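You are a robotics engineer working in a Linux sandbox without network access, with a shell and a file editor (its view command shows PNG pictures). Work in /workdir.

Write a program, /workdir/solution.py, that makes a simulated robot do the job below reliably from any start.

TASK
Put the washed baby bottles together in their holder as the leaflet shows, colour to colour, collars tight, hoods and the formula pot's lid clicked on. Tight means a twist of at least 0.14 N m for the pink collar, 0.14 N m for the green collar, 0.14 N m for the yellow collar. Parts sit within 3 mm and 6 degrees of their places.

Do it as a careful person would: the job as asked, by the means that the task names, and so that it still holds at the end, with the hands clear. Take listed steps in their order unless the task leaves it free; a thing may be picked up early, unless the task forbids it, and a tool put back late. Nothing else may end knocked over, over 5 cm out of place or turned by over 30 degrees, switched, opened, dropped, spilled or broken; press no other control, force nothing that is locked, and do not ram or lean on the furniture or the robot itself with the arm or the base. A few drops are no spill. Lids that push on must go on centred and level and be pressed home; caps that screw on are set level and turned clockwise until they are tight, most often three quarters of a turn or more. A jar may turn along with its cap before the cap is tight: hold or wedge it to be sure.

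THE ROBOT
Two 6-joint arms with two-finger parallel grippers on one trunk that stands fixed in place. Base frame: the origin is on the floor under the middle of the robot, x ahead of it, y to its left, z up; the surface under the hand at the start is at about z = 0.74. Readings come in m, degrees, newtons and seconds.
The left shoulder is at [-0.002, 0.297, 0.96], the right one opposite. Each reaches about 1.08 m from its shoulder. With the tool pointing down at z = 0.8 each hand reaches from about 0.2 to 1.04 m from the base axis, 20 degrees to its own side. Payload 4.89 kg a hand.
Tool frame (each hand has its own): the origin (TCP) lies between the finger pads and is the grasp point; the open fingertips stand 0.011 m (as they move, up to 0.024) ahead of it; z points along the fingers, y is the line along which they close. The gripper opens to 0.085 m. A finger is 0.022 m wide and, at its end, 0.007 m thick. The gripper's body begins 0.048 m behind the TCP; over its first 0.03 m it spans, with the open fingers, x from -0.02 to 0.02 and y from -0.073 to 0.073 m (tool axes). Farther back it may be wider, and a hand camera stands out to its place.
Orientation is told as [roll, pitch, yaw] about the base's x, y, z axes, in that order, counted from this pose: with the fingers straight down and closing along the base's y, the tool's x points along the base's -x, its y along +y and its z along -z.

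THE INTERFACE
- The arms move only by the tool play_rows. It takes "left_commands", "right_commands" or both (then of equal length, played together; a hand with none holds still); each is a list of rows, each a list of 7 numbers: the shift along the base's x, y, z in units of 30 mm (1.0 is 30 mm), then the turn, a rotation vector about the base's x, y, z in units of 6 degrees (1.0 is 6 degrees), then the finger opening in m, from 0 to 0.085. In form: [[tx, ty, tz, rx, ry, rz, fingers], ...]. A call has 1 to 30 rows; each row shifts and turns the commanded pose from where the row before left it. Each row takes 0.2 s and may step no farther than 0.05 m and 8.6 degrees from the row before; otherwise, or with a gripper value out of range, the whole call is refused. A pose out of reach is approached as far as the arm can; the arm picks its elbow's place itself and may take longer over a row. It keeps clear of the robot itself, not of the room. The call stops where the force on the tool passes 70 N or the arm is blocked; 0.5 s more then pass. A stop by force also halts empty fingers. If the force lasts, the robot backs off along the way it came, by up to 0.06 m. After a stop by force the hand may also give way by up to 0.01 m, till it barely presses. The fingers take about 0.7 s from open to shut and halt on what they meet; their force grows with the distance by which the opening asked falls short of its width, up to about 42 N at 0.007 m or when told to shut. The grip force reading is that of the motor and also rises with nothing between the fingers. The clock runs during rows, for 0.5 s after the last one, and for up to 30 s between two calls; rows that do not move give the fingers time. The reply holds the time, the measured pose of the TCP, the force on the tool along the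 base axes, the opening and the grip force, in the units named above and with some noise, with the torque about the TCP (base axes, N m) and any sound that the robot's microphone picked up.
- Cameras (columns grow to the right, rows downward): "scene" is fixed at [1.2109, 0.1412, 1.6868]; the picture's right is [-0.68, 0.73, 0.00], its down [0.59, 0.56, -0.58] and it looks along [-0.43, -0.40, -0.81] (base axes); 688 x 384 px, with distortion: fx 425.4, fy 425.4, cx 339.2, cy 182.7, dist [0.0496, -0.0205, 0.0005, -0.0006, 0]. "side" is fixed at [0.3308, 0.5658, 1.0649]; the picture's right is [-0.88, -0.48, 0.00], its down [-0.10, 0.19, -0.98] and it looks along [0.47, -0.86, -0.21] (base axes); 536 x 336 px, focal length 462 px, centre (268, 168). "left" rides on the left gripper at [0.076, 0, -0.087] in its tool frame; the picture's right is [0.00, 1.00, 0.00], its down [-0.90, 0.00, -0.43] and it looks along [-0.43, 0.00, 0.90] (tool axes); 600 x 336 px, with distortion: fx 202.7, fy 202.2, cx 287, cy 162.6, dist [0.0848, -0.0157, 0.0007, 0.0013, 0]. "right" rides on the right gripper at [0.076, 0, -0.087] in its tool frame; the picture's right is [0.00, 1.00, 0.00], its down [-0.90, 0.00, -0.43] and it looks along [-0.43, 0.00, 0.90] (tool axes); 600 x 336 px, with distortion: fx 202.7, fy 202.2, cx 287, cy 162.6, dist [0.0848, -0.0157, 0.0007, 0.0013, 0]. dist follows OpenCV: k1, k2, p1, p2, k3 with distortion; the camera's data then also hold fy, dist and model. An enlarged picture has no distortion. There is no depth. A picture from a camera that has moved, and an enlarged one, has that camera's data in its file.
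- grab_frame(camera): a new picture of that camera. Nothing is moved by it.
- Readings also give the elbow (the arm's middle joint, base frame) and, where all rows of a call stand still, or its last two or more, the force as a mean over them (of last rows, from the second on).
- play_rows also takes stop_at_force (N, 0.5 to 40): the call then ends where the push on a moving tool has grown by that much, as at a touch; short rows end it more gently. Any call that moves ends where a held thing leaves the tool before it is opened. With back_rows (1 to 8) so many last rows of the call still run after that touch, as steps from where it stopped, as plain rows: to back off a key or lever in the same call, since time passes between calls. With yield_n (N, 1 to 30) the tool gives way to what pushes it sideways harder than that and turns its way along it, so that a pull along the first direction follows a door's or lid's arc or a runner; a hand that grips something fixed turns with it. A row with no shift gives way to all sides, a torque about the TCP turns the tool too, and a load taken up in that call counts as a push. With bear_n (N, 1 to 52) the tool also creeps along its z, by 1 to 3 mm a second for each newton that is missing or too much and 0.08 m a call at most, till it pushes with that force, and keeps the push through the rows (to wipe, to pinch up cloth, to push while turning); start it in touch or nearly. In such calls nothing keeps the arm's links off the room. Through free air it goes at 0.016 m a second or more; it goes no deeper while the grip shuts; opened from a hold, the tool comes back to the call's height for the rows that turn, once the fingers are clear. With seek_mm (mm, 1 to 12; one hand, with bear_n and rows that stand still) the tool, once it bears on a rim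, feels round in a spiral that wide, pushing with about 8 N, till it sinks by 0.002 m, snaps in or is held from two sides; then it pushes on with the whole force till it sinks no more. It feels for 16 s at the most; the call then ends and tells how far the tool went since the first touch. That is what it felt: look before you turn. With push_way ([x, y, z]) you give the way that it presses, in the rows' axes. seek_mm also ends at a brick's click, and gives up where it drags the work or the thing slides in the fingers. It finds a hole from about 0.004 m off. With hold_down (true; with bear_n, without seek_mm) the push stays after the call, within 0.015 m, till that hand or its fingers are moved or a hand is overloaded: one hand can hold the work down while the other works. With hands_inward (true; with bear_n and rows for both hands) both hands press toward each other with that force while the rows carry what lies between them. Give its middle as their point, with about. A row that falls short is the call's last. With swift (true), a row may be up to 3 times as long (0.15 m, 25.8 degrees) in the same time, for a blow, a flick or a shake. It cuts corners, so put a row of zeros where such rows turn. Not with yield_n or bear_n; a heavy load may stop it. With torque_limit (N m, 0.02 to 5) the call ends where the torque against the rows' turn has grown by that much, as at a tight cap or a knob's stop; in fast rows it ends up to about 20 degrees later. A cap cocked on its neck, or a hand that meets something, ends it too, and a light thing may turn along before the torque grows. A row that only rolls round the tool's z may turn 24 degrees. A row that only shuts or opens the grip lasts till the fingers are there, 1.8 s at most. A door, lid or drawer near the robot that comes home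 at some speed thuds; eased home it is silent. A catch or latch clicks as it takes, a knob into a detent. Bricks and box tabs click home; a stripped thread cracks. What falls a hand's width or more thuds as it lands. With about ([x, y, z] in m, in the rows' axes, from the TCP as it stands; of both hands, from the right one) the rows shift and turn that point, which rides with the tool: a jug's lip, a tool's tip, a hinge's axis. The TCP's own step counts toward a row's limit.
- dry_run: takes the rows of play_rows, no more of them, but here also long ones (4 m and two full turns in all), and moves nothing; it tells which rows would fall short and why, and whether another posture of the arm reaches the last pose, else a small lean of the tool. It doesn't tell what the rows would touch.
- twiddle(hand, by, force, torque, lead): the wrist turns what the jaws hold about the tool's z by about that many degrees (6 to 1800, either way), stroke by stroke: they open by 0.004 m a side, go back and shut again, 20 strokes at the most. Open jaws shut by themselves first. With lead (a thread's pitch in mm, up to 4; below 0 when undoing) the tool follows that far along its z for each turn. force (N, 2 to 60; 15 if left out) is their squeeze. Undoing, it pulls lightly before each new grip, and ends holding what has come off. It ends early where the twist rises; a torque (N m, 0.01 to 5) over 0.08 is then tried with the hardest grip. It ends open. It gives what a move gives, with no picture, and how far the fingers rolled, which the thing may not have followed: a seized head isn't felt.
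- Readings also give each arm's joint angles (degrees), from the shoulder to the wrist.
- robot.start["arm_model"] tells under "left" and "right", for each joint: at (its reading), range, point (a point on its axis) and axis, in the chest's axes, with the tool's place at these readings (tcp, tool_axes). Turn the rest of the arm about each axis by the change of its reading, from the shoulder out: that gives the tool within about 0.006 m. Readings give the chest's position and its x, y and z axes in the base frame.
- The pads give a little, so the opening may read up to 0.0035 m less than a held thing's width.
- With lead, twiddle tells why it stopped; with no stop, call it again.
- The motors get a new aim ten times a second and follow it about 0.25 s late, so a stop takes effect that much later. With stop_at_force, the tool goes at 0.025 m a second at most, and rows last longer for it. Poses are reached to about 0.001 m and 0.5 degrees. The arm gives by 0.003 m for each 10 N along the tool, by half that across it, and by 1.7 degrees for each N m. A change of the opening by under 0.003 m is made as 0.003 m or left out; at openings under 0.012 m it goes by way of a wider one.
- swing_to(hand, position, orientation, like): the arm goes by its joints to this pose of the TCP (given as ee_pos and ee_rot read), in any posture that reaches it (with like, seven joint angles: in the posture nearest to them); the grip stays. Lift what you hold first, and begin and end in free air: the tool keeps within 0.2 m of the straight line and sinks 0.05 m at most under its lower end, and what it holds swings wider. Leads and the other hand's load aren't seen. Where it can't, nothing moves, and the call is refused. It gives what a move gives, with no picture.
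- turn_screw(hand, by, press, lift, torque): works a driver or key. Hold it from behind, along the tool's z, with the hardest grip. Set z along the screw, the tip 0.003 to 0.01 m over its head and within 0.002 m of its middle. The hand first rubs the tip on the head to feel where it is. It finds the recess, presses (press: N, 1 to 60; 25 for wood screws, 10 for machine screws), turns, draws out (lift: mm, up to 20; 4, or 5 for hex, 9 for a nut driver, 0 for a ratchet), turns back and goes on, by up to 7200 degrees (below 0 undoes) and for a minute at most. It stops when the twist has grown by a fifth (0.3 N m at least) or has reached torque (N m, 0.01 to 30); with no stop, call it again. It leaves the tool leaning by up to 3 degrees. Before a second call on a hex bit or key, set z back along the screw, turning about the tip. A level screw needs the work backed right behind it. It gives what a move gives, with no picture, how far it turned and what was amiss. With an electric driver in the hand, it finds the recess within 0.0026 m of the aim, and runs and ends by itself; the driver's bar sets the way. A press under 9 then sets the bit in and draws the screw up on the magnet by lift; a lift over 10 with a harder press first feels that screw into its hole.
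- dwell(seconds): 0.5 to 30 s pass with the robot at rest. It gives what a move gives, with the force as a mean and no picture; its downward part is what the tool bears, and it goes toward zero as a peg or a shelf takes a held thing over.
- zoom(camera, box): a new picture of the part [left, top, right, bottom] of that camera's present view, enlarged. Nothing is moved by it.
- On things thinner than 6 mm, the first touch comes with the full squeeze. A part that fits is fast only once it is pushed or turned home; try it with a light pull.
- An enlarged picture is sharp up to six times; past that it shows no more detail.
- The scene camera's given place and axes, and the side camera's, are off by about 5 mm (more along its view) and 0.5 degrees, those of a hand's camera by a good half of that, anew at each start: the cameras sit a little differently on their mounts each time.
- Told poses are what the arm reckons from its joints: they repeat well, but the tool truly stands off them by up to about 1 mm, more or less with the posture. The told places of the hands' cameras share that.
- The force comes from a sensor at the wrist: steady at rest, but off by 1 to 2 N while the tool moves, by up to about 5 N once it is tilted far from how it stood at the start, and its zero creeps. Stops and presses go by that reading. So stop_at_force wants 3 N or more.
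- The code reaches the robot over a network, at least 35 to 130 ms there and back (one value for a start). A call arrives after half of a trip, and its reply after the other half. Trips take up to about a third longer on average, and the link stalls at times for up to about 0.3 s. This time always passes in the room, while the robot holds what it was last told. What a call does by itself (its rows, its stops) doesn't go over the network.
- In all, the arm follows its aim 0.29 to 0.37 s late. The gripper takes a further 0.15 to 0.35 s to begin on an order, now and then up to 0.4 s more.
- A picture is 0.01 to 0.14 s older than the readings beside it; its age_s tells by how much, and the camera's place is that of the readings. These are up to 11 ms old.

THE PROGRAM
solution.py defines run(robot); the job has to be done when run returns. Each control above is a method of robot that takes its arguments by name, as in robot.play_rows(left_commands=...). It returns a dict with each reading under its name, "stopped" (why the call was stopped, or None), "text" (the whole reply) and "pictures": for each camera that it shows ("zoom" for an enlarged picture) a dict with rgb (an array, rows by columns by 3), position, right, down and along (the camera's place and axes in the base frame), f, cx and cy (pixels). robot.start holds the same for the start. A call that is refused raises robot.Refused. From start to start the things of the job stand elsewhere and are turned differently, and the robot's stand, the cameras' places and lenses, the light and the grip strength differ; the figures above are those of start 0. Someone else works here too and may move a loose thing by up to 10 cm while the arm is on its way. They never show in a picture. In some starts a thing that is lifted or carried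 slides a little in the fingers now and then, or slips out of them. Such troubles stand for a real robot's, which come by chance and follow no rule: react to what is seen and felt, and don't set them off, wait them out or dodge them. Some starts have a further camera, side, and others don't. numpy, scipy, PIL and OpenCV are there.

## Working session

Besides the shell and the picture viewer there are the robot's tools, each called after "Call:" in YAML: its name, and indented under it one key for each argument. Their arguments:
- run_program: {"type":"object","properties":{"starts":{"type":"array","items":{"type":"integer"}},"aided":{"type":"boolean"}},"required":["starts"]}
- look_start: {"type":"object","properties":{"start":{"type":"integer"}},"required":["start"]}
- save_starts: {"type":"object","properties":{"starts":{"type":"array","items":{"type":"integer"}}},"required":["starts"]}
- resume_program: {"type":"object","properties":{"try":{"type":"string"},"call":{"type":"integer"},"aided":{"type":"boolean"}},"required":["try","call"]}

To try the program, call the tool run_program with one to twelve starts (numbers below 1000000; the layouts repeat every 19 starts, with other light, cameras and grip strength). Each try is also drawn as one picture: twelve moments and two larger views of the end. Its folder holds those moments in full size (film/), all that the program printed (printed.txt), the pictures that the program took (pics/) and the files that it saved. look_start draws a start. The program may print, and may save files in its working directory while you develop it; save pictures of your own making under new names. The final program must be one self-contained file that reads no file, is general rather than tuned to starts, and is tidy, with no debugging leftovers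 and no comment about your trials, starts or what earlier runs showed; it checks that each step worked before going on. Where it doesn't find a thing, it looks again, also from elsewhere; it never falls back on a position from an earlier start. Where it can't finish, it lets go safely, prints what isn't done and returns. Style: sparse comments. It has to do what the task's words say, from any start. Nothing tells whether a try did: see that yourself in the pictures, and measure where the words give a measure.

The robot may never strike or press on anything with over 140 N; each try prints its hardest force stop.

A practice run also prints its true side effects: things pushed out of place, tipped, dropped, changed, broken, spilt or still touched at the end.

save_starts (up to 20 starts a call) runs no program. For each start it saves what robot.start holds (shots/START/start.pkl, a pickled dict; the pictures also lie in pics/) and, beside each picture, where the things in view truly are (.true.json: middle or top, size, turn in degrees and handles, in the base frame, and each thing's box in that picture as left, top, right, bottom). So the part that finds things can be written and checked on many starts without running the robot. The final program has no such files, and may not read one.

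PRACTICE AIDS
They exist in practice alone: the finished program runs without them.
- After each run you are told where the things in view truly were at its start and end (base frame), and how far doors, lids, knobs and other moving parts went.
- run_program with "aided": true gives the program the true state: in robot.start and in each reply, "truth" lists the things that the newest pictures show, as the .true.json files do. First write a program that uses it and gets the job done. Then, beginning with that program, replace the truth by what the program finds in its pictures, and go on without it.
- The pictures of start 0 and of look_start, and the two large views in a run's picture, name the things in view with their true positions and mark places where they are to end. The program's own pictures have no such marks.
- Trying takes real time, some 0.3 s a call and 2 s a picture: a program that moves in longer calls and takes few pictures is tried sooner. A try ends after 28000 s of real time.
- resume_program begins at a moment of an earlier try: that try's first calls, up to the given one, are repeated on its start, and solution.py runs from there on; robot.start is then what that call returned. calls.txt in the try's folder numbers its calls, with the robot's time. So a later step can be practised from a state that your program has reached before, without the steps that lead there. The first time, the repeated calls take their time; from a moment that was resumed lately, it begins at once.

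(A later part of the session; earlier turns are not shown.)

```bash
cd /workdir && ls && wc -l src/*.py && cat src/d.py
```

```text
__pycache__
cam.py
chk.py
dbg.py
dev.py
dv.py
e1.py
e2.py
e3.py
e4.py
e5.py
e6.py
e7.py
e8.py
e9.py
ec.py
ed.py
fin.py
final_035.py
final_041.py
final_049.py
mk.py
p1.py
p2.py
p3.py
p4.py
p5.py
p6.py
p7.py
p8.py
pics
runs
shots
solution.py
src
src_027
src_030
src_031
src_033
src_035
src_041
src_049
src_056
src_057
src_060
st.py
start0
t1.py
t10.py
t11.py
t12.py
t13.py
t13o.py
t14.py
t15.py
t16.py
t17.py
t18.py
t19.py
t2.py
t20.py
t21.py
t22.py
t23.py
t24.py
t25.py
t26.py
t27.py
t28.py
t29.py
t3.py
t30.py
t31.py
t32.py
t33.py
t34.py
t35.py
t36.py
t37.py
t38.py
t39.py
t4.py
t40.py
t41.py
t42.py
t43.py
t44.py
t45.py
t46.py
t47.py
t48.py
t49.py
t5.py
t50.py
t51.py
t52.py
t53.py
t54.py
t55.py
t56.py
t57.py
t58.py
t59.py
t6.py
t60.py
t61.py
t62.py
t63.py
t64.py
t65.py
t66.py
t7.py
t70.py
t71.py
t72.py
t73.py
t74.py
t75.py
t76.py
t77.py
t78.py
t79.py
t8.py
t80.py
t81.py
t82.py
t9.py
tile.py
truth.py
v
x1.py
x10.py
x2.py
x3.py
x4.py
x5.py
x6.py
x7.py
x8.py
x9.py
   260 src/a.py
   419 src/b.py
   549 src/c.py
    26 src/cam0.py
   107 src/core0.py
   695 src/d.py
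    98 src/fit0.py
  2154 total


# ---------------------------------------------------------------- moving

class Arm:
    def __init__(self, robot, readings, hand):
        self.robot, self.readings, self.hand = robot, readings, hand
        self.opening, self.mount, self.calibrated, self.white = 0.085, np.eye(4), False, None
        self.held, self.heard, self.idle_force = None, '', np.zeros(3)

    def read(self, name):
        return np.array(self.readings[f'{self.hand}_{name}'], float)

    @property
    def pose(self):
        R = Rotation.from_euler('xyz', self.read('ee_rot'), degrees=True).as_matrix()
        return pose(self.read('ee_pos'), R @ tool_axes(0))

    @property
    def joints(self):
        return np.radians(np.delete(self.read('joint angles'), 2))

    def load(self):
        """Spheres round the held part, in the tool frame."""
        if self.held is None:
            return None
        spheres = self.held.spheres()
        return np.c_[apply(self.held.frame, spheres[:, :3]), spheres[:, 3]]

    def play(self, poses=(), opening=None, rest=1, step=0.045, **options):
        """Goes through the poses and rests for some rows. Returns why it stopped early, or None."""
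        self.opening = self.opening if opening is None else float(opening)
        rows, last = [], self.pose
        for T in poses:
            shift, spin = between(last, T)
            n = int(max(norm(shift) / step, np.degrees(norm(spin)) / 8.3)) + 1
            rows += [np.r_[shift / n / 0.03, np.degrees(spin) / n / 6, self.opening].tolist()] * n
            last = T
        rows += [[0.0] * 6 + [self.opening]] * rest
        for first in range(0, len(rows), 30):
            try:
                reply = self.robot.play_rows(**{self.hand + '_commands': rows[first:first + 30]}, **options)
            except self.robot.Refused as refusal:
                raise Trouble(f'a move was refused: {refusal}')
            self.readings.update(reply)
            self.heard += ' '.join(line for line in reply['text'].splitlines() if line.startswith('heard'))
            if reply['stopped']:
                if self.held and 'left the tool' in reply['stopped']:
                    self.held = None
                    raise Trouble('the part slipped out of the fingers')
                return reply['stopped']
        return None

    def off(self, T):
        shift, spin = between(self.pose, T)
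        return max(norm(shift), 0.08 * norm(spin))

    def go(self, poses, opening=None, **options):
        """Like play, but the hand has to get there."""
        stopped = self.play(poses, opening, **options)
        if not stopped and 0.006 < self.off(poses[-1]) < 0.04:
            note('  short of aim', 1000 * (self.pose - poses[-1])[:3, 3])
            stopped = self.play(poses[-1:], step=0.01)
        if stopped or self.off(poses[-1]) > 0.012:
            raise Trouble(f'the {self.hand} arm did not get there: {stopped}')

    def follow(self, path, opening=None):
        poses = []
        for a, b in zip(path[:-1], path[1:]):
            if np.abs(b - a).max() > 1e-4:
                fine = forward(self.hand, np.linspace(a, b, 200))[0]
                shifts = norm(np.diff(fine[:, :3, 3], axis=0))
                spins = norm(rotvec(fine[1:, :3, :3] @ fine[:-1, :3, :3].transpose(0, 2, 1)))
                rows = np.cumsum(np.maximum(shifts / 0.04, np.degrees(spins) / 7.8))
                marks = np.linspace(0, rows[-1], int(rows[-1]) + 2)[1:]
                poses += list(fine[np.minimum(np.searchsorted(rows, marks) + 1, 199)]) + [fine[-1]]
        if poses:
            self.go(poses, opening)

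    def settle(self, T):
        for _ in range(3):
            if self.off(T) < 0.0004:
                break
            self.go([T])

    def grip(self, opening=0.0):
        if self.play(opening=opening):
            self.play()

    def holding(self):
        return self.read('grasp_force') > 2 and self.read('gripper_width') > 0.001

    def lower(self, T, past=0.002):
        """Goes straight down to the pose T, or till it touches. Returns how far above T it stays."""
        self.idle_force = self.read('force')
        self.play([shifted(T, -UP * past)], step=0.003, stop_at_force=4)
        return self.above(T)

    def press(self, force, poses=(), rest=4, way=-UP, **options):
        self.play(poses, rest=rest, bear_n=force, push_way=way.tolist(), **options)

    def clicked(self):
        return 'snap' in self.heard or 'click' in self.heard

    def above(self, T):
        return self.pose[2, 3] - T[2, 3]

    def ease(self):
        """Takes the push off what is under the hand."""
        push = self.read('force')[2] - self.idle_force[2]
        if push > 3:
            self.play([shifted(self.pose, UP * 0.0003 * (push - 1))], rest=0)

    def look(self):
        reply = self.robot.grab_frame(camera=self.hand)
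        view = View(reply['pictures'][self.hand], self.mount, self.white)
        self.white = view.white
        spheres = gripper_spheres(float(np.clip(self.read('gripper_width'), 0, 0.085)))[:-6]
        view.cover(apply(self.pose, spheres[:, :3]), spheres[:, 3] + 0.001)
        return view


# ---------------------------------------------------------------- the job

# Places to look at for loose parts, counted from the holder's middle, each with the camera's heading.
SURVEY = [(-0.2, -0.15, 0), (-0.03, -0.27, -90), (0.12, -0.22, -15), (0.12, 0.22, 15), (-0.03, 0.28, 75), (-0.2, 0.17, 15)]
LOOKOUTS = [('left', PARKED['left']), ('right', PARKED['right']), ('right', pose([0.6, -0.15, 1.13], tool_axes(0)))]
# The thread's pitch, the turn that runs a collar down it, the small turns after that, and the twist sought.
PITCH, FREE_RUN, NUDGE, TIGHT = 0.003, np.radians(600), np.radians(6), 0.21
# The length at the foot of a fitted part that does not show.
SUNK = {'bottle': 0.035, 'pot': 0.03, 'tube': 0.08}
# How far over its seat a part may come to rest: when it has gone in, and when it is only caught on an edge.
LANDINGS = {'bottle': (0.012, 0.035), 'tube': (0.025, 0.025), 'collar': (0.0085, 0.023), 'hood': (0.0045, 0.014),
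            'pot': (0.012, 0.035), 'lid': (0.0035, 0.012)}
# Finger openings for a teat: to carry it, to leave it round enough to centre itself, and to let it drop.
TEAT_FIRM, TEAT_LIGHT, TEAT_FREE = 0.0195, 0.0228, 0.029
TEAT_SEARCH = 0.0022 * np.array([(0, 0, 0), (1, 0, 0), (-1, 0, 0), (0, 1, 0), (0, -1, 0), (1, 1, 0), (-1, -1, 0),
                                 (1, -1, 0), (-1, 1, 0)])
# Finger openings asked on the parts that must not get the full squeeze, by their widths.
SPARING = {BITES['teat'][1]: TEAT_FIRM, BITES['tube'][1]: 0.026}
# How far, along and about the tool's axes, the parts that are not held rigidly may sit off in the fingers.
PLAY_IN_FINGERS = {'tube': [0.001, 0.0001, 0.001, 0.03, 0.03, 0.03], 'teat': [0.0002, 0.0012, 0.0006, 0.03, 0.002, 0.001]}
HOPS = (0.0015, 0.0015, 0.0013, 0.0011, 0.001, 0.0008, 0.0008, 0.0012)
SNAPPING = ('hood', 'lid')
# Finger openings at which the fingertips rest on the rim of a part that is open on top.
RIMS = {'bottle': 0.026, 'collar': 0.033, 'pot': 0.041}
ATTEMPTS = 16


class Job:
    def __init__(self, robot):
        self.robot, readings = robot, dict(robot.start)
        self.arms = {hand: Arm(robot, readings, hand) for hand in MIRROR}
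        self.right, self.active = self.arms['right'], self.arms['left']
        self.world = self.planner = self.plan = self.lost_at = self.bound_for = self.touched = self.absent = None
        self.done, self.handled, self.misses = set(), set(), []

    def travel(self, arm, T, opening=None):
        if self.active is not arm:
            self.travel(self.active, PARKED[self.active.hand])
            self.active = arm
        self.bound_for, widest = T, max(opening or 0, arm.read('gripper_width'))
        arm.follow(self.planner.route(arm.hand, T, min(widest, 0.085), arm.load()), opening)

    def look_at(self, point, distance, yaw, hands=('right',), earlier=()):
        for farther, hand in product((0, 0.05, 0.11), hands):
            T = self.planner.viewpoint(hand, point, distance + farther, np.radians(yaw), earlier)
            if T is not None:
                self.travel(self.arms[hand], T, 0.085)
                return self.arms[hand].look()
        raise Trouble('a place cannot be looked at')

    def spot(self):
        """Finds the holder roughly, if need be with the arms out of the way."""
        views, lookouts = [View(picture) for picture in self.robot.start['pictures'].values()], list(LOOKOUTS)
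        while True:
            holder, score = spot_holder(views)
            note('spot', holder[:2, 3], score)
            if score > 0.55:
                return holder
            if not lookouts:
                raise Trouble('the holder is nowhere to be seen')
            hand, T = lookouts.pop(0)
            self.arms[hand].go([T])
            views += [self.arms[hand].look(), View(self.robot.grab_frame(camera='scene')['pictures']['scene'])]

    def calibrate(self, arm):
        """Learns from the holder's rings how the arm's camera sits on the hand, and returns the views taken."""
        world, leading, arm.calibrated = self.world, arm is self.right, True
        for _ in range(3):
            views = []
            for y, distance, yaw in ((0, 0.33, 0), (0.03, 0.2, -80), (-0.03, 0.2, 80), (0, 0.22, 0)):
                views.append(self.look_at(apply(world.holder, np.array([[0, y, HOLDER[2]]]))[0], distance, yaw, [arm.hand]))
                if leading and len(views) == 1:
                    world.holder = spot_holder(views)[0]
            bare = [view.without(world.fitted.values()) for view in views]
            holder, mount, share = fit_holder(bare, world.holder, np.eye(4), find_holder=leading, find_mount=True)
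            note('holder', arm.hand, holder[:2, 3], share, mount[:3, 3], rotvec(mount[:3, :3]))
            if share > (0.8 if leading else 0.5):
                world.holder, arm.mount = holder, mount
                for view in views:
                    view.remount(mount)
                return views
        raise Trouble('the holder cannot be measured')

    def prepare(self):
        world = self.world = World(self.spot())
        self.planner = Planner(world, lambda hand: self.arms[hand].joints)
        views = self.calibrate(self.right)
        world.room = world.holder
        views += self.survey()
        world.furnish([spot_leaflet(views, world.room, *ends) for ends in LEAFLETS])
        world.rack = spot_rack(views)[0]
        world.observe(views)

    def survey(self, distance=0.38, turn_by=0):
        points = apply(self.world.room, np.array(SURVEY) * [1, 1, 0])
        return [self.look_at(point, distance, yaw + turn_by, MIRROR) for point, (_, _, yaw) in zip(points, SURVEY)]

    def wider_looks(self):
        if self.lost_at is not None:
            yield [self.look_at(self.lost_at, 0.33, yaw, MIRROR) for yaw in (-40, 40)]
        yield self.survey()
        yield self.survey(0.28, 60)

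    def search(self, sort, looks):
        """Goes through the looks till a missing part shows, and looks from all sides at whatever may be it."""
        world = self.world
        known, count = world.loose, len(world.alike(sort))
        near = world.holder[:3, 3] if self.lost_at is None else self.lost_at
        for views in looks:
            world.observe(views)
            for spot in islice(world.patches(world.bare(views, known), sort[1], near), 2):
                note('  patch', sort, spot)
                sides = []
                for yaw in (0, 90, -90, 0):
                    sides.append(self.look_at(spot, 0.24, yaw, MIRROR, sides))
                if world.pin_down(sides, sort, spot, known) and len(world.alike(sort)) > count:
                    return
            if len(world.alike(sort)) > count:
                return
        world.disproved.clear()

    def find(self, sort):
        if not self.world.alike(sort):
            self.search(sort, self.wider_looks())
        if not self.world.alike(sort):
            raise Trouble('the part is nowhere to be seen')
        return self.world.alike(sort)

    def approach(self, plan, replan):
        """Looks at the part from close by, and plans anew for where it is, till the hand stands ready over it."""
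        for looks in range(4):
            arm, part, near = self.arms[plan.hand], plan.part, backed(plan.grasp, standoff(plan.part))
            eye = apply(near, CAMERA[None])[0]
            hidden = not all(self.world.in_sight(eye, part.at(share * part.length)) for share in (0.5, 0.8))
            hidden |= part.kind != 'tube' and steepness(eye, part) < 0.55
            if looks and arm.off(near) < 0.012:
                arm.go([near], plan.bite.opening)
                break
            if not arm.calibrated:
                self.calibrate(arm)
            if looks or not hidden or perched(part):
                self.travel(arm, near, plan.bite.opening)
            if looks == 3 or looks and hidden or perched(part):
                break
            self.lost_at = part.middle
            view = self.look_at(part.middle, 0.2, 0, [arm.hand]) if hidden else arm.look()
            seen = self.world.observe([view])
            same = first(p for p in seen if p.sort == part.sort and norm(p.middle - part.middle) < 0.03)
            if not same:
                self.world.loose = [other for other in self.world.loose if other is not part]
                self.world.disproved.append(part)
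                raise Trouble('the part is not where it was')
            if part.sort in self.handled and len(stances(same)) > 1:
                upright = part.axis[2] > 0 if looks else self.right_way_up(arm, view, same)
                way = same if upright == (same.axis[2] > 0) else same.flipped()
                same.move(way.foot, way.axis)
                note('  way up', upright, versus(arm, same))
< truncated lines 429-542 >
...se seen.at(seen.length)
        if top is not None:
            part.move(top - UP * part.length, UP)
            if part.kind == 'tube': note('  hole', 1000 * (part.foot - seen.foot)[:2], versus(None, part))
        return True

    def insert(self, well):
        """Puts the held part on its seat and lets go. Tells whether it got there; if not, it is still held."""
        arm, kind = self.right, self.plan.part.kind
        self.travel(arm, shifted(self.plan.place, UP * (ENTRIES[kind] + 0.03)))
        view = arm.look()
        if not self.track([view]) and kind != 'tube':
            raise Trouble('the holder is not where it was')
        if kind == 'teat' and not self.confirm([view.without([arm.held.carried(arm.pose)])], self.world.fitted['tube', well]):
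            self.done.discard(('tube', well))
            raise Trouble('the vent tube is not in its bottle')
        goal = self.world.seat(kind, well)
        T = self.aim(arm, view, goal)
        if T is None:
            raise Trouble('the part sits askew in the fingers')
        arm.go([shifted(T, UP * (ENTRIES[kind] + 0.006))])
        arm.settle(shifted(T, UP * (ENTRIES[kind] + 0.006)))
        if not (self.seat_teat(T) if kind == 'teat' else self.land(kind, T)):
            arm.go([shifted(arm.pose, UP * (ENTRIES[kind] + 0.02 - arm.above(T)))], step=0.01)
            return False
        if kind == 'collar':
            goal.move(np.append(arm.held.carried(arm.pose).foot[:2], goal.foot[2]), UP)
        self.world.fitted[kind, well] = goal
        self.let_go(arm)
        return True

    def finish(self, kind, well):
        """Makes fast a part that has been let go on its seat, and checks it."""
        arm, part, high = self.right, self.world.fitted[kind, well], 0.0
        if kind == 'collar':
            self.screw(well)
        if kind in RIMS:
            high = self.tap(arm, part, self.world.stack(well), 4, RIMS[kind])
        if kind == 'tube' or kind in SNAPPING and not arm.clicked():
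            high = self.tap(arm, part, self.world.stack(well), 5 if kind == 'tube' else 32)
        if high < -0.005:
            self.touched, self.absent = self.world.fitted.pop((kind, well)), (kind, well)
            raise Trouble('the part has come off')
        if high > (0.0015 if kind in SNAPPING else 0.003) and not (kind in SNAPPING and arm.clicked()):
            raise Trouble('the part stands too high')
        if kind in CARRIERS.values():
            view = arm.look()
            self.track([view])
            if not self.confirm([view], self.world.fitted[kind, well]) and kind != 'collar':
                raise Trouble('the part did not stay in its place')
        self.done.add((kind, well))

    def land(self, kind, T):
        """Lowers the held part onto its seat, and tells whether it got there."""
        arm, (home, caught) = self.right, LANDINGS[kind]

        def down():
            return arm.above(T) < home or arm.clicked()

        arm.play(rest=3)
        idle = arm.read('force'), arm.read('ft_torque')
        short = arm.lower(T, 0.002 if kind == 'tube' else 0.008)
        note('  lowered', short, arm.read('force') - arm.idle_force)
        if not -0.007 < short < caught:
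            return False
        for step in HOPS if kind in ('collar', *SNAPPING) else ():
            if not down():
                arm.press(7, rest=6)
            if not down():
                T = self.hop(T, step, *idle)
        for width in (3, 5):
            if not down():
                arm.press(6, seek_mm=width)
                note('  seek', arm.above(T), 1000 * (arm.pose - T)[:2, 3], (arm.readings['stopped'] or '')[30:60])
        for force in (12, 18, 23) if kind in SNAPPING and down() else ():
            if not arm.clicked():
                arm.press(force, rest=5)
                note('  pressed', arm.above(T), force, arm.heard)
        return down()

    def hop(self, T, step, idle_force, idle_torque):
        """A cap that is off centre bears on the side where its neck is. Sets it down again a step that way."""
        arm = self.right
        arm.play(rest=3)
        force = arm.read('force') - idle_force
        lever = arm.pose[:3, 3] - arm.held.carried(arm.pose).foot
        way = np.cross(UP, arm.read('ft_torque') - idle_torque + np.cross(lever, force))
        note('  hop', arm.above(T), 1000 * way[:2] / max(force[2], 1), force)
        if force[2] > 3:
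            T, height = shifted(T, step * way / (norm(way) + 1e-9)), arm.above(T) + 0.005
            arm.go([shifted(arm.pose, UP * 0.005), shifted(T, UP * height)])
            arm.lower(T, 0.008)
        return T

    def seat_teat(self, T):
        """Squeezed, a teat does not go over the vent tube: the fingers slacken, let it drop, and feel for its flange."""
        arm, level = self.right, shifted(T, UP * (self.plan.place[2, 3] - T[2, 3]))
        if arm.lower(shifted(T, UP * 0.014), 0) > 0.004:
            return False
        arm.held = None
        for k, shift in enumerate(TEAT_SEARCH):
            if k:
                arm.play([shifted(arm.pose, UP * 0.003)])
            arm.grip(TEAT_LIGHT)
            if k:
                arm.play([shifted(arm.pose, UP * (0.014 - arm.above(level))), shifted(level, shift + UP * 0.014)], step=0.003)
            arm.lower(shifted(level if k else T, shift))
            note('  lowered', arm.above(level if k else T))
            arm.ease()
            arm.play(opening=TEAT_FREE, rest=2)
            high = arm.lower(shifted(level, shift), 0.004)
            note('  flange', high + 0.002, k, arm.read('force') - arm.idle_force)
            if high < 0.0015:
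                break
        return True

    def tap(self, arm, part, work, force, opening=0.0, edge=0.011):
        """Presses on a part's top with the fingertips, and returns how much too high it stands."""
        T = self.planner.pressing(arm.hand, part.at(part.length), opening, work, edge=edge)
        if T is None:
            raise Trouble('there is no room to press the part')
        self.travel(arm, shifted(T, UP * 0.05), opening)
        arm.go([shifted(T, UP * 0.02)])
        for options in ({}, {'seek_mm': 3}) if arm.lower(T, 0.007) > -0.005 else ():
            arm.press(force, rest=4 + force // 5, **options)
            arm.ease()
            if arm.above(T) < 0.003 or opening:
                break
        high = arm.above(T)
        note('  tap', high, part.kind)
        arm.go([shifted(arm.pose, UP * 0.055)], step=0.02)
        return high

    def screw(self, well):
        """Turns the collar stroke by stroke till it is tight."""
        collar = self.world.fitted['collar', well].copy(UP * PITCH * FREE_RUN / (2 * np.pi))
        arm, opening = self.right, bites(collar)[1].opening
        start, length = self.planner.stroke(collar, self.world.stack(well))
        self.travel(arm, backed(start, 0.055), opening)
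        arm.play([start], step=0.005, stop_at_force=5)
        if arm.off(start) > 0.004:
            raise Trouble('the fingers met something')
        total, tight = 0.0, 0
        while tight < 3 and total < 2 * FREE_RUN:
            arm.settle(start)
            idle = arm.read('ft_torque')
            arm.play(opening=0.0)
            if total < FREE_RUN - 0.1:
                angle = min(length, FREE_RUN - total)
                sunk = self.run_down(collar, angle)
                collar, start = collar.copy(-UP * sunk), shifted(start, -UP * sunk)
            else:
                twists = self.tighten(collar, length, idle, 3 - tight)
                angle, tight = len(twists) * NUDGE, tight + sum(twist > TIGHT for twist in twists)
            total += angle
            arm.ease()
            arm.play(opening=opening)
            arm.go([turned(start, rot(2, -a), collar.foot) for a in np.linspace(angle, 0, int(angle / 0.13) + 2)])
        arm.go([backed(start, 0.055)], step=0.015)
        if tight < 3:
            raise Trouble('the collar does not get tight')

    def run_down(self, collar, angle):
        """Turns the gripped collar down its thread, and returns how far it sank."""
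        arm = self.right
        level = arm.pose
        arm.press(7)
        top = shifted(level, UP * arm.above(level))
        arm.press(7, [shifted(turned(top, rot(2, -a), collar.foot), -UP * PITCH * a / (2 * np.pi))
                      for a in np.linspace(0, angle, int(angle / 0.13) + 2)[1:]], rest=3)
        note('  stroke', np.degrees(angle), -arm.above(top), arm.read('ft_torque'), arm.read('gripper_width'), arm.readings['stopped'])
        return np.clip(-arm.above(top), 0, 0.0005 + PITCH * angle / (2 * np.pi))

    def tighten(self, collar, length, idle, wanted):
        """Wedges the bottle in its well by leaning it, and nudges the collar on. Returns the twists felt."""
        arm, leans = self.right, np.linspace(0, LEAN, 7)[1:]
        leaned = self.planner.leaned(pose(collar.foot), collar, LEAN)
        centre, axis = leaned[:3, 3], leaned[:3, 2]
        arm.press(15, [self.planner.leaned(arm.pose, collar, a) for a in leans], way=-axis)
        twists = []
        while (len(twists) + 1) * NUDGE < min(length, 2.5) and sum(twist > TIGHT for twist in twists) < wanted:
            arm.press(15, [turned(arm.pose, turn(-axis * NUDGE * k / 3), centre) for k in (1, 2, 3)], 2, -axis)
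            twists.append((arm.read('ft_torque') - idle + np.cross(arm.pose[:3, 3] - centre, arm.read('force'))) @ axis)
        note('  twists', np.round(twists, 2))
        arm.press(8, [self.planner.leaned(arm.pose, collar, -a) for a in leans])
        return twists

    def recover(self, well):
        """Frees the hand after a step has gone wrong, looks the holder over, and finds the part again."""
        arm, world = self.active, self.world
        if arm.held is None:
            self.lost_at = np.append(arm.pose[:2, 3], TABLE)
            arm.play(opening=min(0.085, max(arm.opening, arm.read('gripper_width') + 0.01)))
            arm.play([backed(arm.pose, 0.05)], step=0.01)
        else:
            arm.play([shifted(arm.pose, UP * 0.02)], step=0.01)
            self.plan = self.planner.putting_down(self.plan, well)
            self.set_down()
        lost = self.touched
        world.loose = [part for part in world.loose if part is not lost]
        views = self.review()
        if lost and len(world.alike(lost.sort)) < world.needed()[lost.sort]:
            self.search(lost.sort, chain([views], self.wider_looks()))
        else:
            world.observe(views)

    def review(self):
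        """Follows the holder, notes what has dropped into its place or come off, and returns the views taken."""
        world = self.world
        views = [self.look_at(world.holder[:3, 3] + UP * 0.08, 0.26, yaw) for yaw in (-20, 20)]
        if not self.track(views) and not self.track(views, spot_holder(views)[0]):
            raise Trouble('the holder is not where it was')
        for well in WELLS:
            due = first(world.seat(*step) for step in STEPS if step[1] == well and step not in world.fitted)
            if due and (due.kind, well) != self.absent and self.confirm(views, due, 0.4):
                world.fitted[due.kind, well] = due
            stack = world.stack(well)
            if stack and stack[-1].kind not in ('collar', *SNAPPING) and not self.confirm(views, stack[-1]):
                step = stack[-1].kind, well
                if step not in self.done or step[0] == 'teat' and self.confirm(views, stack[-2]):
                    del world.fitted[step]
        self.done &= set(world.fitted)
        return views

    def attempt(self, action, well, *details):
        self.touched = None
        try:
            return action(well, *details)
        except Trouble as trouble:
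            print(f'At the {well} well: {trouble}.')
            note('TROUBLE', well, details, trouble)
        for _ in range(3):
            self.planner.failed.append(self.bound_for)
            try:
                return self.recover(well)
            except Trouble as trouble:
                print(f'While putting that right: {trouble}.')
                note('TROUBLE in recovery', trouble)
        if self.active.held:
            raise Trouble('a part cannot be put down')

    def add(self, well, kind):
        def replan(part):
            return self.planner.best([part], well) if part.sort == sort_of(kind, well) else self.planner.staging(part, well)

        self.right.heard = ''
        if (kind, well) not in self.world.fitted:
            parts = self.find(sort_of(kind, well))
            self.touched = first(filter(perched, parts))
            plan = self.planner.best(parts, well)
            if plan is None or sum(norm(spot - plan.part.middle) < 0.02 for spot in self.misses) > 1:
                self.misses.clear()
                return self.drag(plan.part if plan else parts[0])
            self.take(self.approach(plan, replan))
            if not self.plan.fits:
                return self.set_down()
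            self.right.heard = ''
            if not any(self.insert(well) for _ in range(2)):
                raise Trouble('the part does not go into its place')
        self.finish(kind, well)

    def bring_out(self, well):
        """Moves a part that the bottles would shut in, while the way to it is still open."""
        complete = {step: self.world.seat(*step) for step in STEPS}
        plan = first(self.planner.staging(part, well) for part in self.world.loose
                     if part.kind != 'bottle' and not self.planner.graspable(part, [], complete))
        if plan:
            self.take(self.approach(plan, lambda part: self.planner.staging(part, well)))
            self.set_down()

    def work(self):
        for _ in range(3):
            self.attempt(self.bring_out, 'green')
        tries = Counter()
        while True:
            stuck = {well for kind, well in STEPS if tries[kind, well] >= ATTEMPTS and (kind, well) not in self.done}
            step = first(step for step in STEPS if step not in self.done and step[1] not in stuck)
            if step is None:
                return
            tries[step] += 1
            checkpoint(self)
            self.attempt(self.add, *step[::-1])

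    def stand_clear(self):
        """Lets down whatever is still held, and takes the hand away from the work."""
        arm = self.active
        if arm.held:
            arm.lower(shifted(arm.pose, UP * (TABLE - arm.pose[2, 3])))
            self.let_go(arm)
        if self.planner:
            self.travel(arm, PARKED[arm.hand])


def run(robot):
    job = Job(robot)
    for stages in ((job.prepare, job.work), (job.stand_clear,)):
        try:
            for stage in stages:
                stage()
        except Trouble as trouble:
            print(f'Stopping: {trouble}.')
    left = [f'{kind} in the {well} well' for kind, well in STEPS if (kind, well) not in job.done]
    print('Not done: ' + ', '.join(left) + '.' if left else 'The bottles and the pot are put together.')
```

```bash
cd /workdir && sed -n 280,400p src/d.py
```

```text
            plan = replan(same)
            if plan is None or plan.part is not same:
                raise Trouble('the part is hemmed in')
        return plan

    def right_way_up(self, arm, view, part):
        """A standing part may have dropped upside down. A hood looks the same both ways, so its top is felt for."""
        upright = max(stances(part), key=lambda way: way.axis[2])
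        open_on_top = self.tap(arm, upright, [part], 3, edge=0.003) < -0.005 if part.kind == 'hood' else hollow(view, part)
        return open_on_top == (part.kind == 'pot')

    def take(self, plan):
        arm, part, bite = self.arms[plan.hand], plan.part, plan.bite
        self.handled.add(part.sort)
        self.touched, self.absent = part, None
        self.misses.append(part.middle)
        note('take', plan.hand, part.kind, part.colour, part.middle, part.certainty, versus(arm, part), 'open', bite.opening, 'slant', np.degrees(plan.slant), plan.fits, bite.skew or '')
        arm.play([plan.grasp], step=0.005, stop_at_force=5)
        if arm.off(plan.grasp) > 0.004:
            raise Trouble('the fingers met something')
        arm.settle(plan.grasp)
        arm.grip(SPARING.get(bite.width, 0.0))
        grasp = self.mend_pinch(arm, plan.grasp) if bite.width == PINCH.width else plan.grasp
        note('  width', arm.read('gripper_width'), arm.read('grasp_force'))
        width = TEAT_FIRM + 0.002 if part.kind == 'teat' else max(bite.width - 0.001, 0.0055)
        if abs(arm.read('gripper_width') - width) > 0.0045 or not arm.holding():
            raise Trouble('the fingers did not close on the part')
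        self.misses.pop()
        self.world.loose.remove(part)
        swing = np.linalg.inv(hold(letting_go(bite), 0, plan.slant)) @ hold(bite, 0, plan.slant)
        self.plan, arm.held = plan, part.carried(swing @ np.linalg.inv(grasp))
        arm.go([shifted(grasp, UP * lift(part))], step=0.01, rest=0)

    def drag(self, part):
        self.touched = part
        hand, T, shift = self.planner.dragging(part)
        arm = self.arms[hand]
        note('drag', hand, part.kind, part.middle, shift, np.degrees(np.arccos(-T[2, 2])), versus(arm, part))
        self.travel(arm, shifted(T, UP * 0.05), 0.0)
        arm.lower(T, 0.006)
        arm.press(4)
        note('  on top', arm.above(T))
        arm.press(4, [shifted(arm.pose, shift)], step=0.005, rest=1)
        note('  dragged', 1000 * (arm.pose - T)[:3, 3], arm.readings['stopped'])
        arm.go([shifted(arm.pose, UP * 0.05)], step=0.02)
        self.world.loose.remove(part)
        self.lost_at = part.middle + shift
        self.search(part.sort, self.wider_looks())

    def mend_pinch(self, arm, T):
        """Too deep, a pinch is on the vent tube's cone; too shallow, it misses the flange. Returns where it holds."""
        for step in (0.0012, 0.0008, 0.0006, 0.0006):
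            excess = arm.read('gripper_width') - PINCH.width
            if -0.0003 < excess < 0.0015:
                break
            note('  pinch', excess)
            arm.grip(PINCH.opening)
            T = backed(T, step * np.sign(excess))
            arm.settle(T)
            arm.grip()
        return T

    def aim(self, arm, view, goal):
        """Sees how the part sits in the fingers, and gives the pose that brings it to the goal; None if it sits askew."""
        T, plan = arm.pose, self.plan
        prior = arm.held.carried(T)
        if not arm.holding():
            arm.held = None
            raise Trouble('the part is not in the fingers')
        sigma = PLAY_IN_FINGERS.get(goal.kind, [0.0002, 0.00005, 0.0006, 0.001, 0.002, 0.001])
        fits = [fit([view], prior.copy(-UP * slide), sigma, T[:3, :3], plan.bite.reach, (0.004, 0.003, 0.002, 0.0012))
                for slide in (0, 0.003, 0.006, 0.009, 0.013, -0.004, -0.008)]
        part, share = max(fits, key=lambda f: f[1] - 15 * norm(f[0].middle - prior.middle))
        note('  in hand', share, arm.read('gripper_width'), arm.read('grasp_force'), view.filling(prior), 1000 * (part.middle - prior.middle), 'prior', versus(arm, prior), 'fit', versus(arm, part))
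        if share < 0.12 or view.filling(part) < 0.25:
            return None
        arm.held = part.carried(np.linalg.inv(T))
        part = arm.held.carried(plan.place)
        return shifted(turned(plan.place, turn(np.cross(part.axis, goal.axis)), part.foot), goal.foot - part.foot)

    def let_go(self, arm):
        arm.ease()
        T, self.lost_at, arm.held = arm.pose, arm.pose[:3, 3], None
        arm.play(opening=letting_go(self.plan.bite).opening)
        arm.go([backed(T, standoff(self.plan.part))], step=0.015)

    def set_down(self):
        plan, arm = self.plan, self.arms[self.plan.hand]
        self.travel(arm, shifted(plan.place, UP * 0.03))
        T = first([self.aim(arm, arm.look(), plan.goal), plan.place])
        arm.go([shifted(T, UP * 0.015)])
        arm.lower(T, 0.003)
        note('  set down', plan.goal.middle, arm.above(T))
        self.world.loose.append(settled(plan.goal))
        self.let_go(arm)

    def track(self, views, guess=None):
        """Follows the holder by its rings, as it may shift under the work."""
        world, held = self.world, [self.right.held.carried(self.right.pose)] if self.right.held else []
        bare = [view.without([*world.fitted.values(), *held]) for view in views]
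        holder, _, share = fit_holder(bare, world.holder if guess is None else guess, self.right.mount)
        note('  track', share, 1000 * (holder - world.holder)[:2, 3])
        if share > 0.5:
            world.move_holder(holder)
        return share > 0.5

    def confirm(self, views, part, least_share=0.3):
        """Tells whether a part on top of its stack is there, and notes just where."""
        shown = Part(part.kind, part.colour, part.foot, hidden=SUNK.get(part.kind, 0.0))
        seen, share = fit(views, shown, [0.0005, 0.0005, 0, 0, 0, 0], reaches=(0.003, 0.002, 0.0012))
        if share > 0.2 or least_share < 0.35: note('  confirm', part.kind, share, 1000 * (seen.foot - part.foot)[:2], versus(None, seen))
        if share < least_share or norm(seen.foot - part.foot) > 0.004:
            return False
        top = vent_hole(views, seen) if part.kind == 'tube' else seen.at(seen.length)
        if top is not None:
            part.move(top - UP * part.length, UP)
            if part.kind == 'tube': note('  hole', 1000 * (part.foot - seen.foot)[:2], versus(None, part))
        return True

    def insert(self, well):
        """Puts the held part on its seat and lets go. Tells whether it got there; if not, it is still held."""
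```

```bash
cd /workdir && cat src/c.py | head -330
```

```text
# ---------------------------------------------------------------- what is where

def sort_of(kind, well):
    return kind, OWN_COLOURS.get(kind, well)


def resting_tilts(kind, fallen):
    if kind == 'tube':
        return [LYING[kind], 95, 0] + [180] * fallen
    return [0] + [LYING.get(kind, 90)] * fallen


class World:
    def __init__(self, holder):
        self.holder = self.room = holder
        self.rack = None
        self.loose, self.fitted, self.disproved = [], {}, []
        self.furnish([LEAFLET_FEET[0]] * len(LEAFLETS))

    def furnish(self, leaflet_feet):
        self.furniture = [box(self.room, *sizes) for sizes in WALLS + CLUTTER] + [
            box(self.room @ pose([x, 0, 0], rot(1, LEAFLET_LEAN)), 0, 0.2, y0, y1, LEAFLET_LENGTH)
            for x, (y0, y1) in zip(leaflet_feet, LEAFLETS)]

    def seat(self, kind, well):
        foot = apply(self.holder, np.array([[0, WELLS[well], SEATS[kind]]]))[0]
        under = self.fitted.get((CARRIERS.get(kind), well))
        if under:
            foot[:2] = under.foot[:2]
        return Part(*sort_of(kind, well), foot)

    def move_holder(self, holder):
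        move = holder @ np.linalg.inv(self.holder)
        self.holder, self.fitted = holder, {step: part.carried(move) for step, part in self.fitted.items()}

    def stack(self, well):
        return [part for (_, where), part in self.fitted.items() if where == well]

    def fixtures(self):
        return self.furniture + self.blocks()

    def blocks(self):
        return [(T, size * [0.5, 0.5, 1]) for T, size in ((self.rack, RACK), (self.holder, HOLDER)) if T is not None]

    def solids(self, but=()):
        parts = [part for part in self.loose + list(self.fitted.values()) if part not in but]
        return self.fixtures() + [solid for part in parts for solid in part.solids()]

    def inland(self, points):
        """How far inside the table's edges the points are."""
        local = ((points - self.room[:3, 3]) @ self.room[:3, :3])[..., :2]
        return np.minimum(local - TABLE_EDGES[0], TABLE_EDGES[1] - local).min(-1)

    def possible(self, part):
        refuted = sum(other.kind == part.kind and norm(other.middle - part.middle) < 0.03 for other in self.disproved)
        if refuted > 1 or self.inland(part.middle) < 0:
            return False
        if part.kind == 'tube':
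            propped = gap(part.at(np.linspace(0, 0.06, 7)[:, None]), self.solids()).min() < 0.015
            return gap(part.at(0.08), self.fixtures()) > 0 and (propped or part.tilt < 1.5)
        return gap(np.append(part.middle[:2], TABLE + 0.01), self.fixtures()) > 0.005

    def in_sight(self, eye, point, parts=()):
        line = point + np.linspace(0.03, 0.7, 40)[:, None] * (eye[..., None, :] - point)
        return gap(line, self.fixtures() + [solid for part in parts for solid in part.solids()]).min(-1) > 0

    def alike(self, sort):
        return [part for part in self.loose if part.sort == sort]

    def needed(self):
        return Counter(sort_of(*step) for step in STEPS if step not in self.fitted)

    def support(self, views, part, least_share=0.55):
        """How well the part shows in the views that can see its place (None if none can), and those views."""
        scores, weights, seeing = [], [], []
        for view in views:
            score, share = max(match(view, way)[:2] for way in stances(part))
            if share > least_share and self.in_sight(view.eye, part.at(0.8 * part.length)):
                scores.append(score)
                weights.append(share ** 3 / view.pixel(part.middle))
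                seeing.append(view)
        return np.average(scores, weights=weights) if scores else None, seeing

    def guesses(self, view, wanted, fallen):
        for kind, colour in wanted:
            _, _, stats, centres = cv2.connectedComponentsWithStats(view.masks[colour] * view.unexplained)
            for (_, _, width, height, area), centre in zip(stats[1:], centres[1:]):
                if area < 30 or area * view.pixel(view.onto(centre, TABLE)) ** 2 < 0.0003:
                    continue
                tried = []
                for tilt in resting_tilts(kind, fallen):
                    spot = view.onto(centre, resting(kind, colour, np.zeros(3), tilt).middle[2])
                    if self.inland(spot) < -0.03 or gap(spot, self.fixtures()) < -0.025:
                        continue
                    for heading in np.radians(np.arange(0, 360, 15) if tilt % 180 else [0]):
                        part = resting(kind, colour, spot, tilt, heading)
                        if kind == 'tube':
                            part = part.copy(view.onto(centre, part.at(0.068)[2]) - part.at(0.068))
                        score, share, part = match(view, part, int(max(width, height, 0.05 / view.pixel(spot)) / 3))
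                        tried.append((score * share ** 0.5, part))
                tried.sort(key=lambda t: -t[0])
                for score, part in tried[:3]:
                    if score > max(0.3, tried[0][0] - 0.08):
                        part = match(view, part, 5)[2]
                        if self.possible(part) and self.in_sight(view.eye, part.at(0.8 * part.length)):
                            yield fit_resting([view], part)[0] if abs(part.axis[2]) < 0.9 else part

    def observe(self, views):
        """Brings the list of loose parts up to date with these views, and returns the parts that they show."""
        for view in views:
            view.segment()
            for block in self.blocks():
                view.hide(*block)
            view.hide(*box(self.room, *TAP_BOARD), set(COLOURS) - {'amber'})
            view.explain([*self.fitted.values(), *rings(self.holder)])
        needed, found = self.needed(), []

        def missing(others=()):
            return sorted(needed - Counter(part.sort for part in found + list(others)))

        def unseen(least=0.35):
            left = [(part, self.support(views, part)[0]) for part in self.loose if not touching(part, found)]
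            return [part for part, score in left if part.sort in missing() and (score is None or score > least)]

        def keep(part):
            found.append(part)
            for view in views:
                view.explain([part])

        def accept(guesses, enough, least_fit):
            rated = []
            for guess in guesses:
                score, seeing = self.support(views, guess)
                if seeing and score > enough:
                    part, share = fit_resting(seeing, guess)
                    part.certainty = score
                    if share >= least_fit:
                        rated.append((score + share - 0.3 * (part.kind != 'tube' and abs(part.axis[2]) < 0.9), guess, part))
            for _, guess, part in sorted(rated, key=lambda r: -r[0]):
                if touching(guess, found) or (self.support(views, guess)[0] or 0) < enough:
                    continue
                if part.sort in missing(p for p in unseen() if norm(p.middle - part.middle) > 0.13):
                    keep(part)

        def accept_glimpsed(parts):
            for part in parts:
                seeing = self.support(views, part, 0.2)[1]
                part, share = fit_resting(seeing, part) if seeing else (part, 0)
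                score = self.support(seeing, part, 0.2)[0] or 0
                if score + 2 * share > 1.7 and part.sort in missing():
                    part.certainty = score
                    keep(part)

        accept(self.loose, 0.75, 0.6)
        accept_glimpsed(unseen(1))
        for view in views:
            accept(list(self.guesses(view, missing(), False)), 0.75, 0.6)
        wanted = missing(unseen(1))
        guesses = [guess for view, fallen in product(views, (False, True)) for guess in self.guesses(view, wanted, fallen)]
        accept(self.loose + guesses, 0.5, 0.1)
        accept_glimpsed(unseen())
        self.loose = found + unseen()
        return found

    def bare(self, views, known):
        """The views, blind where the fitted and these loose parts are."""
        views = [view.without([*self.fitted.values(), *known]) for view in views]
        for view in views:
            view.segment()
        return views

    def patches(self, views, colour, near):
        """Places over the table where the views agree on something of this colour, the likeliest first."""
        points = (GRID[::4, ::4, None] + np.arange(0.015, 0.11, 0.01)[:, None] * UP).reshape(-1, 3)
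        points, votes = points[(self.inland(points) > 0) & (gap(points, self.furniture) > 0.012)], 0
        for view in views:
            backdrop = view.eye + (points - view.eye) * (TABLE - view.eye[2]) / (points[:, 2:] - view.eye[2])
            plain = (self.inland(backdrop) > 0) & (gap(backdrop, self.furniture) > 0.005)
            blur = 0.008 / view.pixel(np.append(view.eye[:2], TABLE))
            votes += plain * view.sample(cv2.GaussianBlur(view.masks[colour] - np.float32(0.35) * view.open, (0, 0), blur), points)
        merit = np.where(votes > 0.15, votes, 0) / (0.15 + norm(points - near))
        while merit.max() > 0:
            spot = points[np.argmax(merit)]
            merit[norm((points - spot)[:, :2]) < 0.08] = 0
            yield spot

    def could_rest(self, part, others):
        """Whether the part would touch something here without reaching into it."""
        skin, parts = part.skin(), [solid for other in [*others, *self.fitted.values()] for solid in other.solids()]
        in_well = WELL_RADIUS - np.min([norm((skin - ring.foot)[:, :2]) for ring in rings(self.holder)], 0)
        room = [gap(skin, self.furniture + parts), np.maximum(gap(skin, self.blocks()), in_well), skin[:, 2] - TABLE]
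        return -0.009 < np.min(room) < 0.005

    def pin_down(self, views, sort, spot, known):
        """Notes the part near the spot, which may rest on or against something, and tells whether there is one."""
        seen, known = self.observe(views), [part for part in known if part.sort == sort]
        doubtful = [part for part in self.alike(sort) if norm(part.middle - spot) < 0.08 and not touching(part, known)]
        others = [part for part in self.loose if part not in doubtful]
        views, best = self.bare(views, others), first(part for part in doubtful if part in seen)
        to_beat = max(0.45, 0.1 + (fit_resting(views, best)[1] if best else 0))
        note('  flat', best and versus(None, best), to_beat)
        for middle in islice(self.patches(views, sort[1], spot), 1):
            for part, share in fit_freely(views, *sort, middle):
                if share > 0.3: note('    free', share, self.could_rest(part, others), perched(part), np.array([v.filling(part) for v in views]), versus(None, part))
                if self.could_rest(part, others) and share + 0.03 * part.axis[2] > to_beat:
                    best, to_beat = part, share + 0.03 * part.axis[2]
        self.loose = others + ([best] if best else [])
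        note('  pinned', best and (perched(best), best.middle, versus(None, best)))
        return best is not None


def touching(part, others):
    points = part.at(np.linspace(0.2, 0.8, 4)[:, None] * part.length)
    return gap(points, [solid for other in others for solid in other.solids()]).min() < 0.006


# ---------------------------------------------------------------- planning

SPINS = np.radians(np.arange(0, 360, 10))
SLANTS = np.radians(np.r_[np.arange(-180, 180, 5), -7.5, -2.5, 2.5, 7.5])
PAD_SPHERES, FINGER_SPHERES = 8, 16
# How far over its seat a part meets the work on its way down.
ENTRIES = {'bottle': 0.027, 'tube': 0.08, 'teat': 0.038, 'collar': 0.052, 'hood': 0.041, 'pot': 0.027, 'lid': 0.038}
LEAN, DRAG, EASY_ELBOW = np.radians(10), 0.04, np.radians(25)
# The clearance wanted round the hand's somewhat roomy model, and what will do where there is no other way.
MARGINS = (0.003, -0.002, -0.005)
PARKED = {'right': pose([0.38, -0.34, 1.13], tool_axes(0)), 'left': pose([0.36, 0.64, 1.13], tool_axes(0.5))}

# A way to hold a part, with the slants that it allows; side is -1 where the part's foot points up, and skew is
# the angle by which the closing fingers have to swing the part round.
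Bite = namedtuple('Bite', 'reach width opening slants side skew', defaults=(SLANTS, 1, 0.0))
Plan = namedtuple('Plan', 'hand part bite slant grasp goal place fits cost')
# Two more ways to get a vent tube out of a tight spot: by its stem, or by the faces of its flange.
STEM_BITES = [Bite(reach, 0.008, 0.021, SLANTS[np.abs(SLANTS) > 1.2]) for reach in (0.042, 0.028)]
PINCH = Bite(0.0815, 0.003, 0.018, np.array([0, np.pi]))
PINCHES = [PINCH._replace(skew=skew) for skew in np.radians([0, 10, -10, 20, -20])]


def bites(part, any_way=False):
    reach, width = BITES[part.kind]
    ways = [Bite(reach, width, max(width, 2 * part.radius) + slack) for slack in (0.02, 0.009)]
    if part.axis[2] < -0.7 and part.kind == 'tube':
        return STEM_BITES[::-1] if any_way else []
    if part.axis[2] < -0.7:
        return [bite._replace(reach=part.length - reach, side=-1) for bite in ways]
    return [ways[0], *STEM_BITES, ways[1], *PINCHES] if any_way and part.kind == 'tube' else ways


def hold(bite, spin, slant):
    """The tool's pose in the frame of a part that it holds, slanted against the part's axis."""
    slant = np.asarray(slant, float)
    if bite.width == PINCH.width:
        R = rot(2, spin) @ rot(0, np.pi / 2 + bite.skew) @ rot(2, slant)
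        rim = bite.reach * UP + 0.013 * rot(2, spin)[..., 1]
        return pose(rim - fingertip(bite.width) * R[..., 2], R)
    sin, cos = np.sin(slant), np.cos(slant)
    contact = np.stack([0.006 * bite.side * sin, 0 * sin, fingertip(bite.width) - 0.007 + 0 * sin], -1)
    lead = 0.007 * np.abs(cos) + (0.011 - 0.006 * np.abs(sin)) * np.abs(sin)
    R = tool_axes(spin, slant)
    return pose((bite.reach + bite.side * lead)[..., None] * UP - np.einsum('...ij,...j->...i', R, contact), R)


def end_on(part, slant):
    """Whether the camera would have a vent tube's flange in front of its stem."""
    return (part.kind == 'tube') & (slant < -0.2) & (slant > -1.2)


def standoff(part):
    """How far to draw the open hand back until it is clear of the part."""
    return max(0.03, part.length - BITES[part.kind][0]) + 0.03


def lift(part):
    return 0.08 if part.kind == 'tube' and abs(part.axis[2]) > 0.9 else 0.04 if perched(part) else 0.03


def letting_go(bite):
    return bite._replace(opening=max(bite.opening - 0.008, bite.width + 0.009), skew=0.0)


def settled(part):
    """The part as it will rest once it is let go."""
    spot = part.foot + rot(2, part.heading)[:, 0] * part.radius * (np.cos(part.tilt) - 1)
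    return resting(part.kind, part.colour, spot) if part.tilt < 1.2 else part


class Planner:
    def __init__(self, world, joints):
        self.world, self.joints = world, joints
        self.least, self.random, self.failed = MARGINS[0], np.random.default_rng(0), []

    def setbacks(self, T):
        """How often something has gone wrong at about these poses."""
        return sum((norm(T[..., :3, 3] - P[:3, 3]) < 0.13) & ((T[..., :3, :3] * P[:3, :3]).sum((-1, -2)) > 2.85)
                   for P in self.failed)

    def obstacles(self, hand, but=(), parked=True):
        other = 'left' if hand == 'right' else 'right'
        T, centres, _ = forward(other, inverse(other, PARKED[other]) if parked else self.joints(other))
        centres = [centres[k] for k in (1, 2, 4, 5, 9)] + [backed(T, d)[:3, 3] for d in (0.04, 0.12)]
        shoulder = pose(SHOULDER * MIRROR[other]), np.array([0.22, 0.4])
        return self.world.solids(but) + [(pose(c), np.array([0.14, 0.13])) for c in centres] + [shoulder, *TRUNK]

    def spheres(self, hand, q, opening, load=None):
        T, centres, radii = forward(hand, q)
        spheres = gripper_spheres(opening) if load is None else np.r_[gripper_spheres(opening), load]
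        return np.concatenate([apply(T, spheres[:, :3]), centres], -2), np.r_[spheres[:, 3], radii]

    def room_for(self, hand, poses, opening, work=()):
        """The least clearance over the first axis of poses. Only the fingers may come close to the work."""
        q = inverse(hand, poses)
        room = np.full(poses.shape[1:-2], -1.0)
        reached = np.isfinite(q).all((0, -1))
        if reached.any():
            centres, radii = self.spheres(hand, q[:, reached], opening)
            free = gap(centres, self.obstacles(hand, work)) - radii
            free[..., PAD_SPHERES:] = np.minimum(free, centres[..., 2] - radii - TABLE)[..., PAD_SPHERES:]
            close = gap(centres, [solid for part in work for solid in part.solids()]) - radii
            free[..., FINGER_SPHERES:] = np.minimum(free, 2 * close + 0.006)[..., FINGER_SPHERES:]
            room[reached] = free.min((0, -1))
        return room, np.nan_to_num(q)

    def ways(self, hand, part, bite, slants, rise, work):
        """The cost, the wrist's roll and the pose for each slant and spin of the hand round a part."""
        T = part.frame @ hold(bite, SPINS, slants[:, None])
        tips = np.array([(x, y * (bite.opening / 2 + 0.007), fingertip(bite.width)) for x in (-0.011, 0.011) for y in (-1, 1)])
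        tips = apply(T, tips)
        floor = TABLE + HOLDER[2] * (gap(tips * [1, 1, 0] + TABLE * UP, self.world.blocks()[-1:]) < 0)
```

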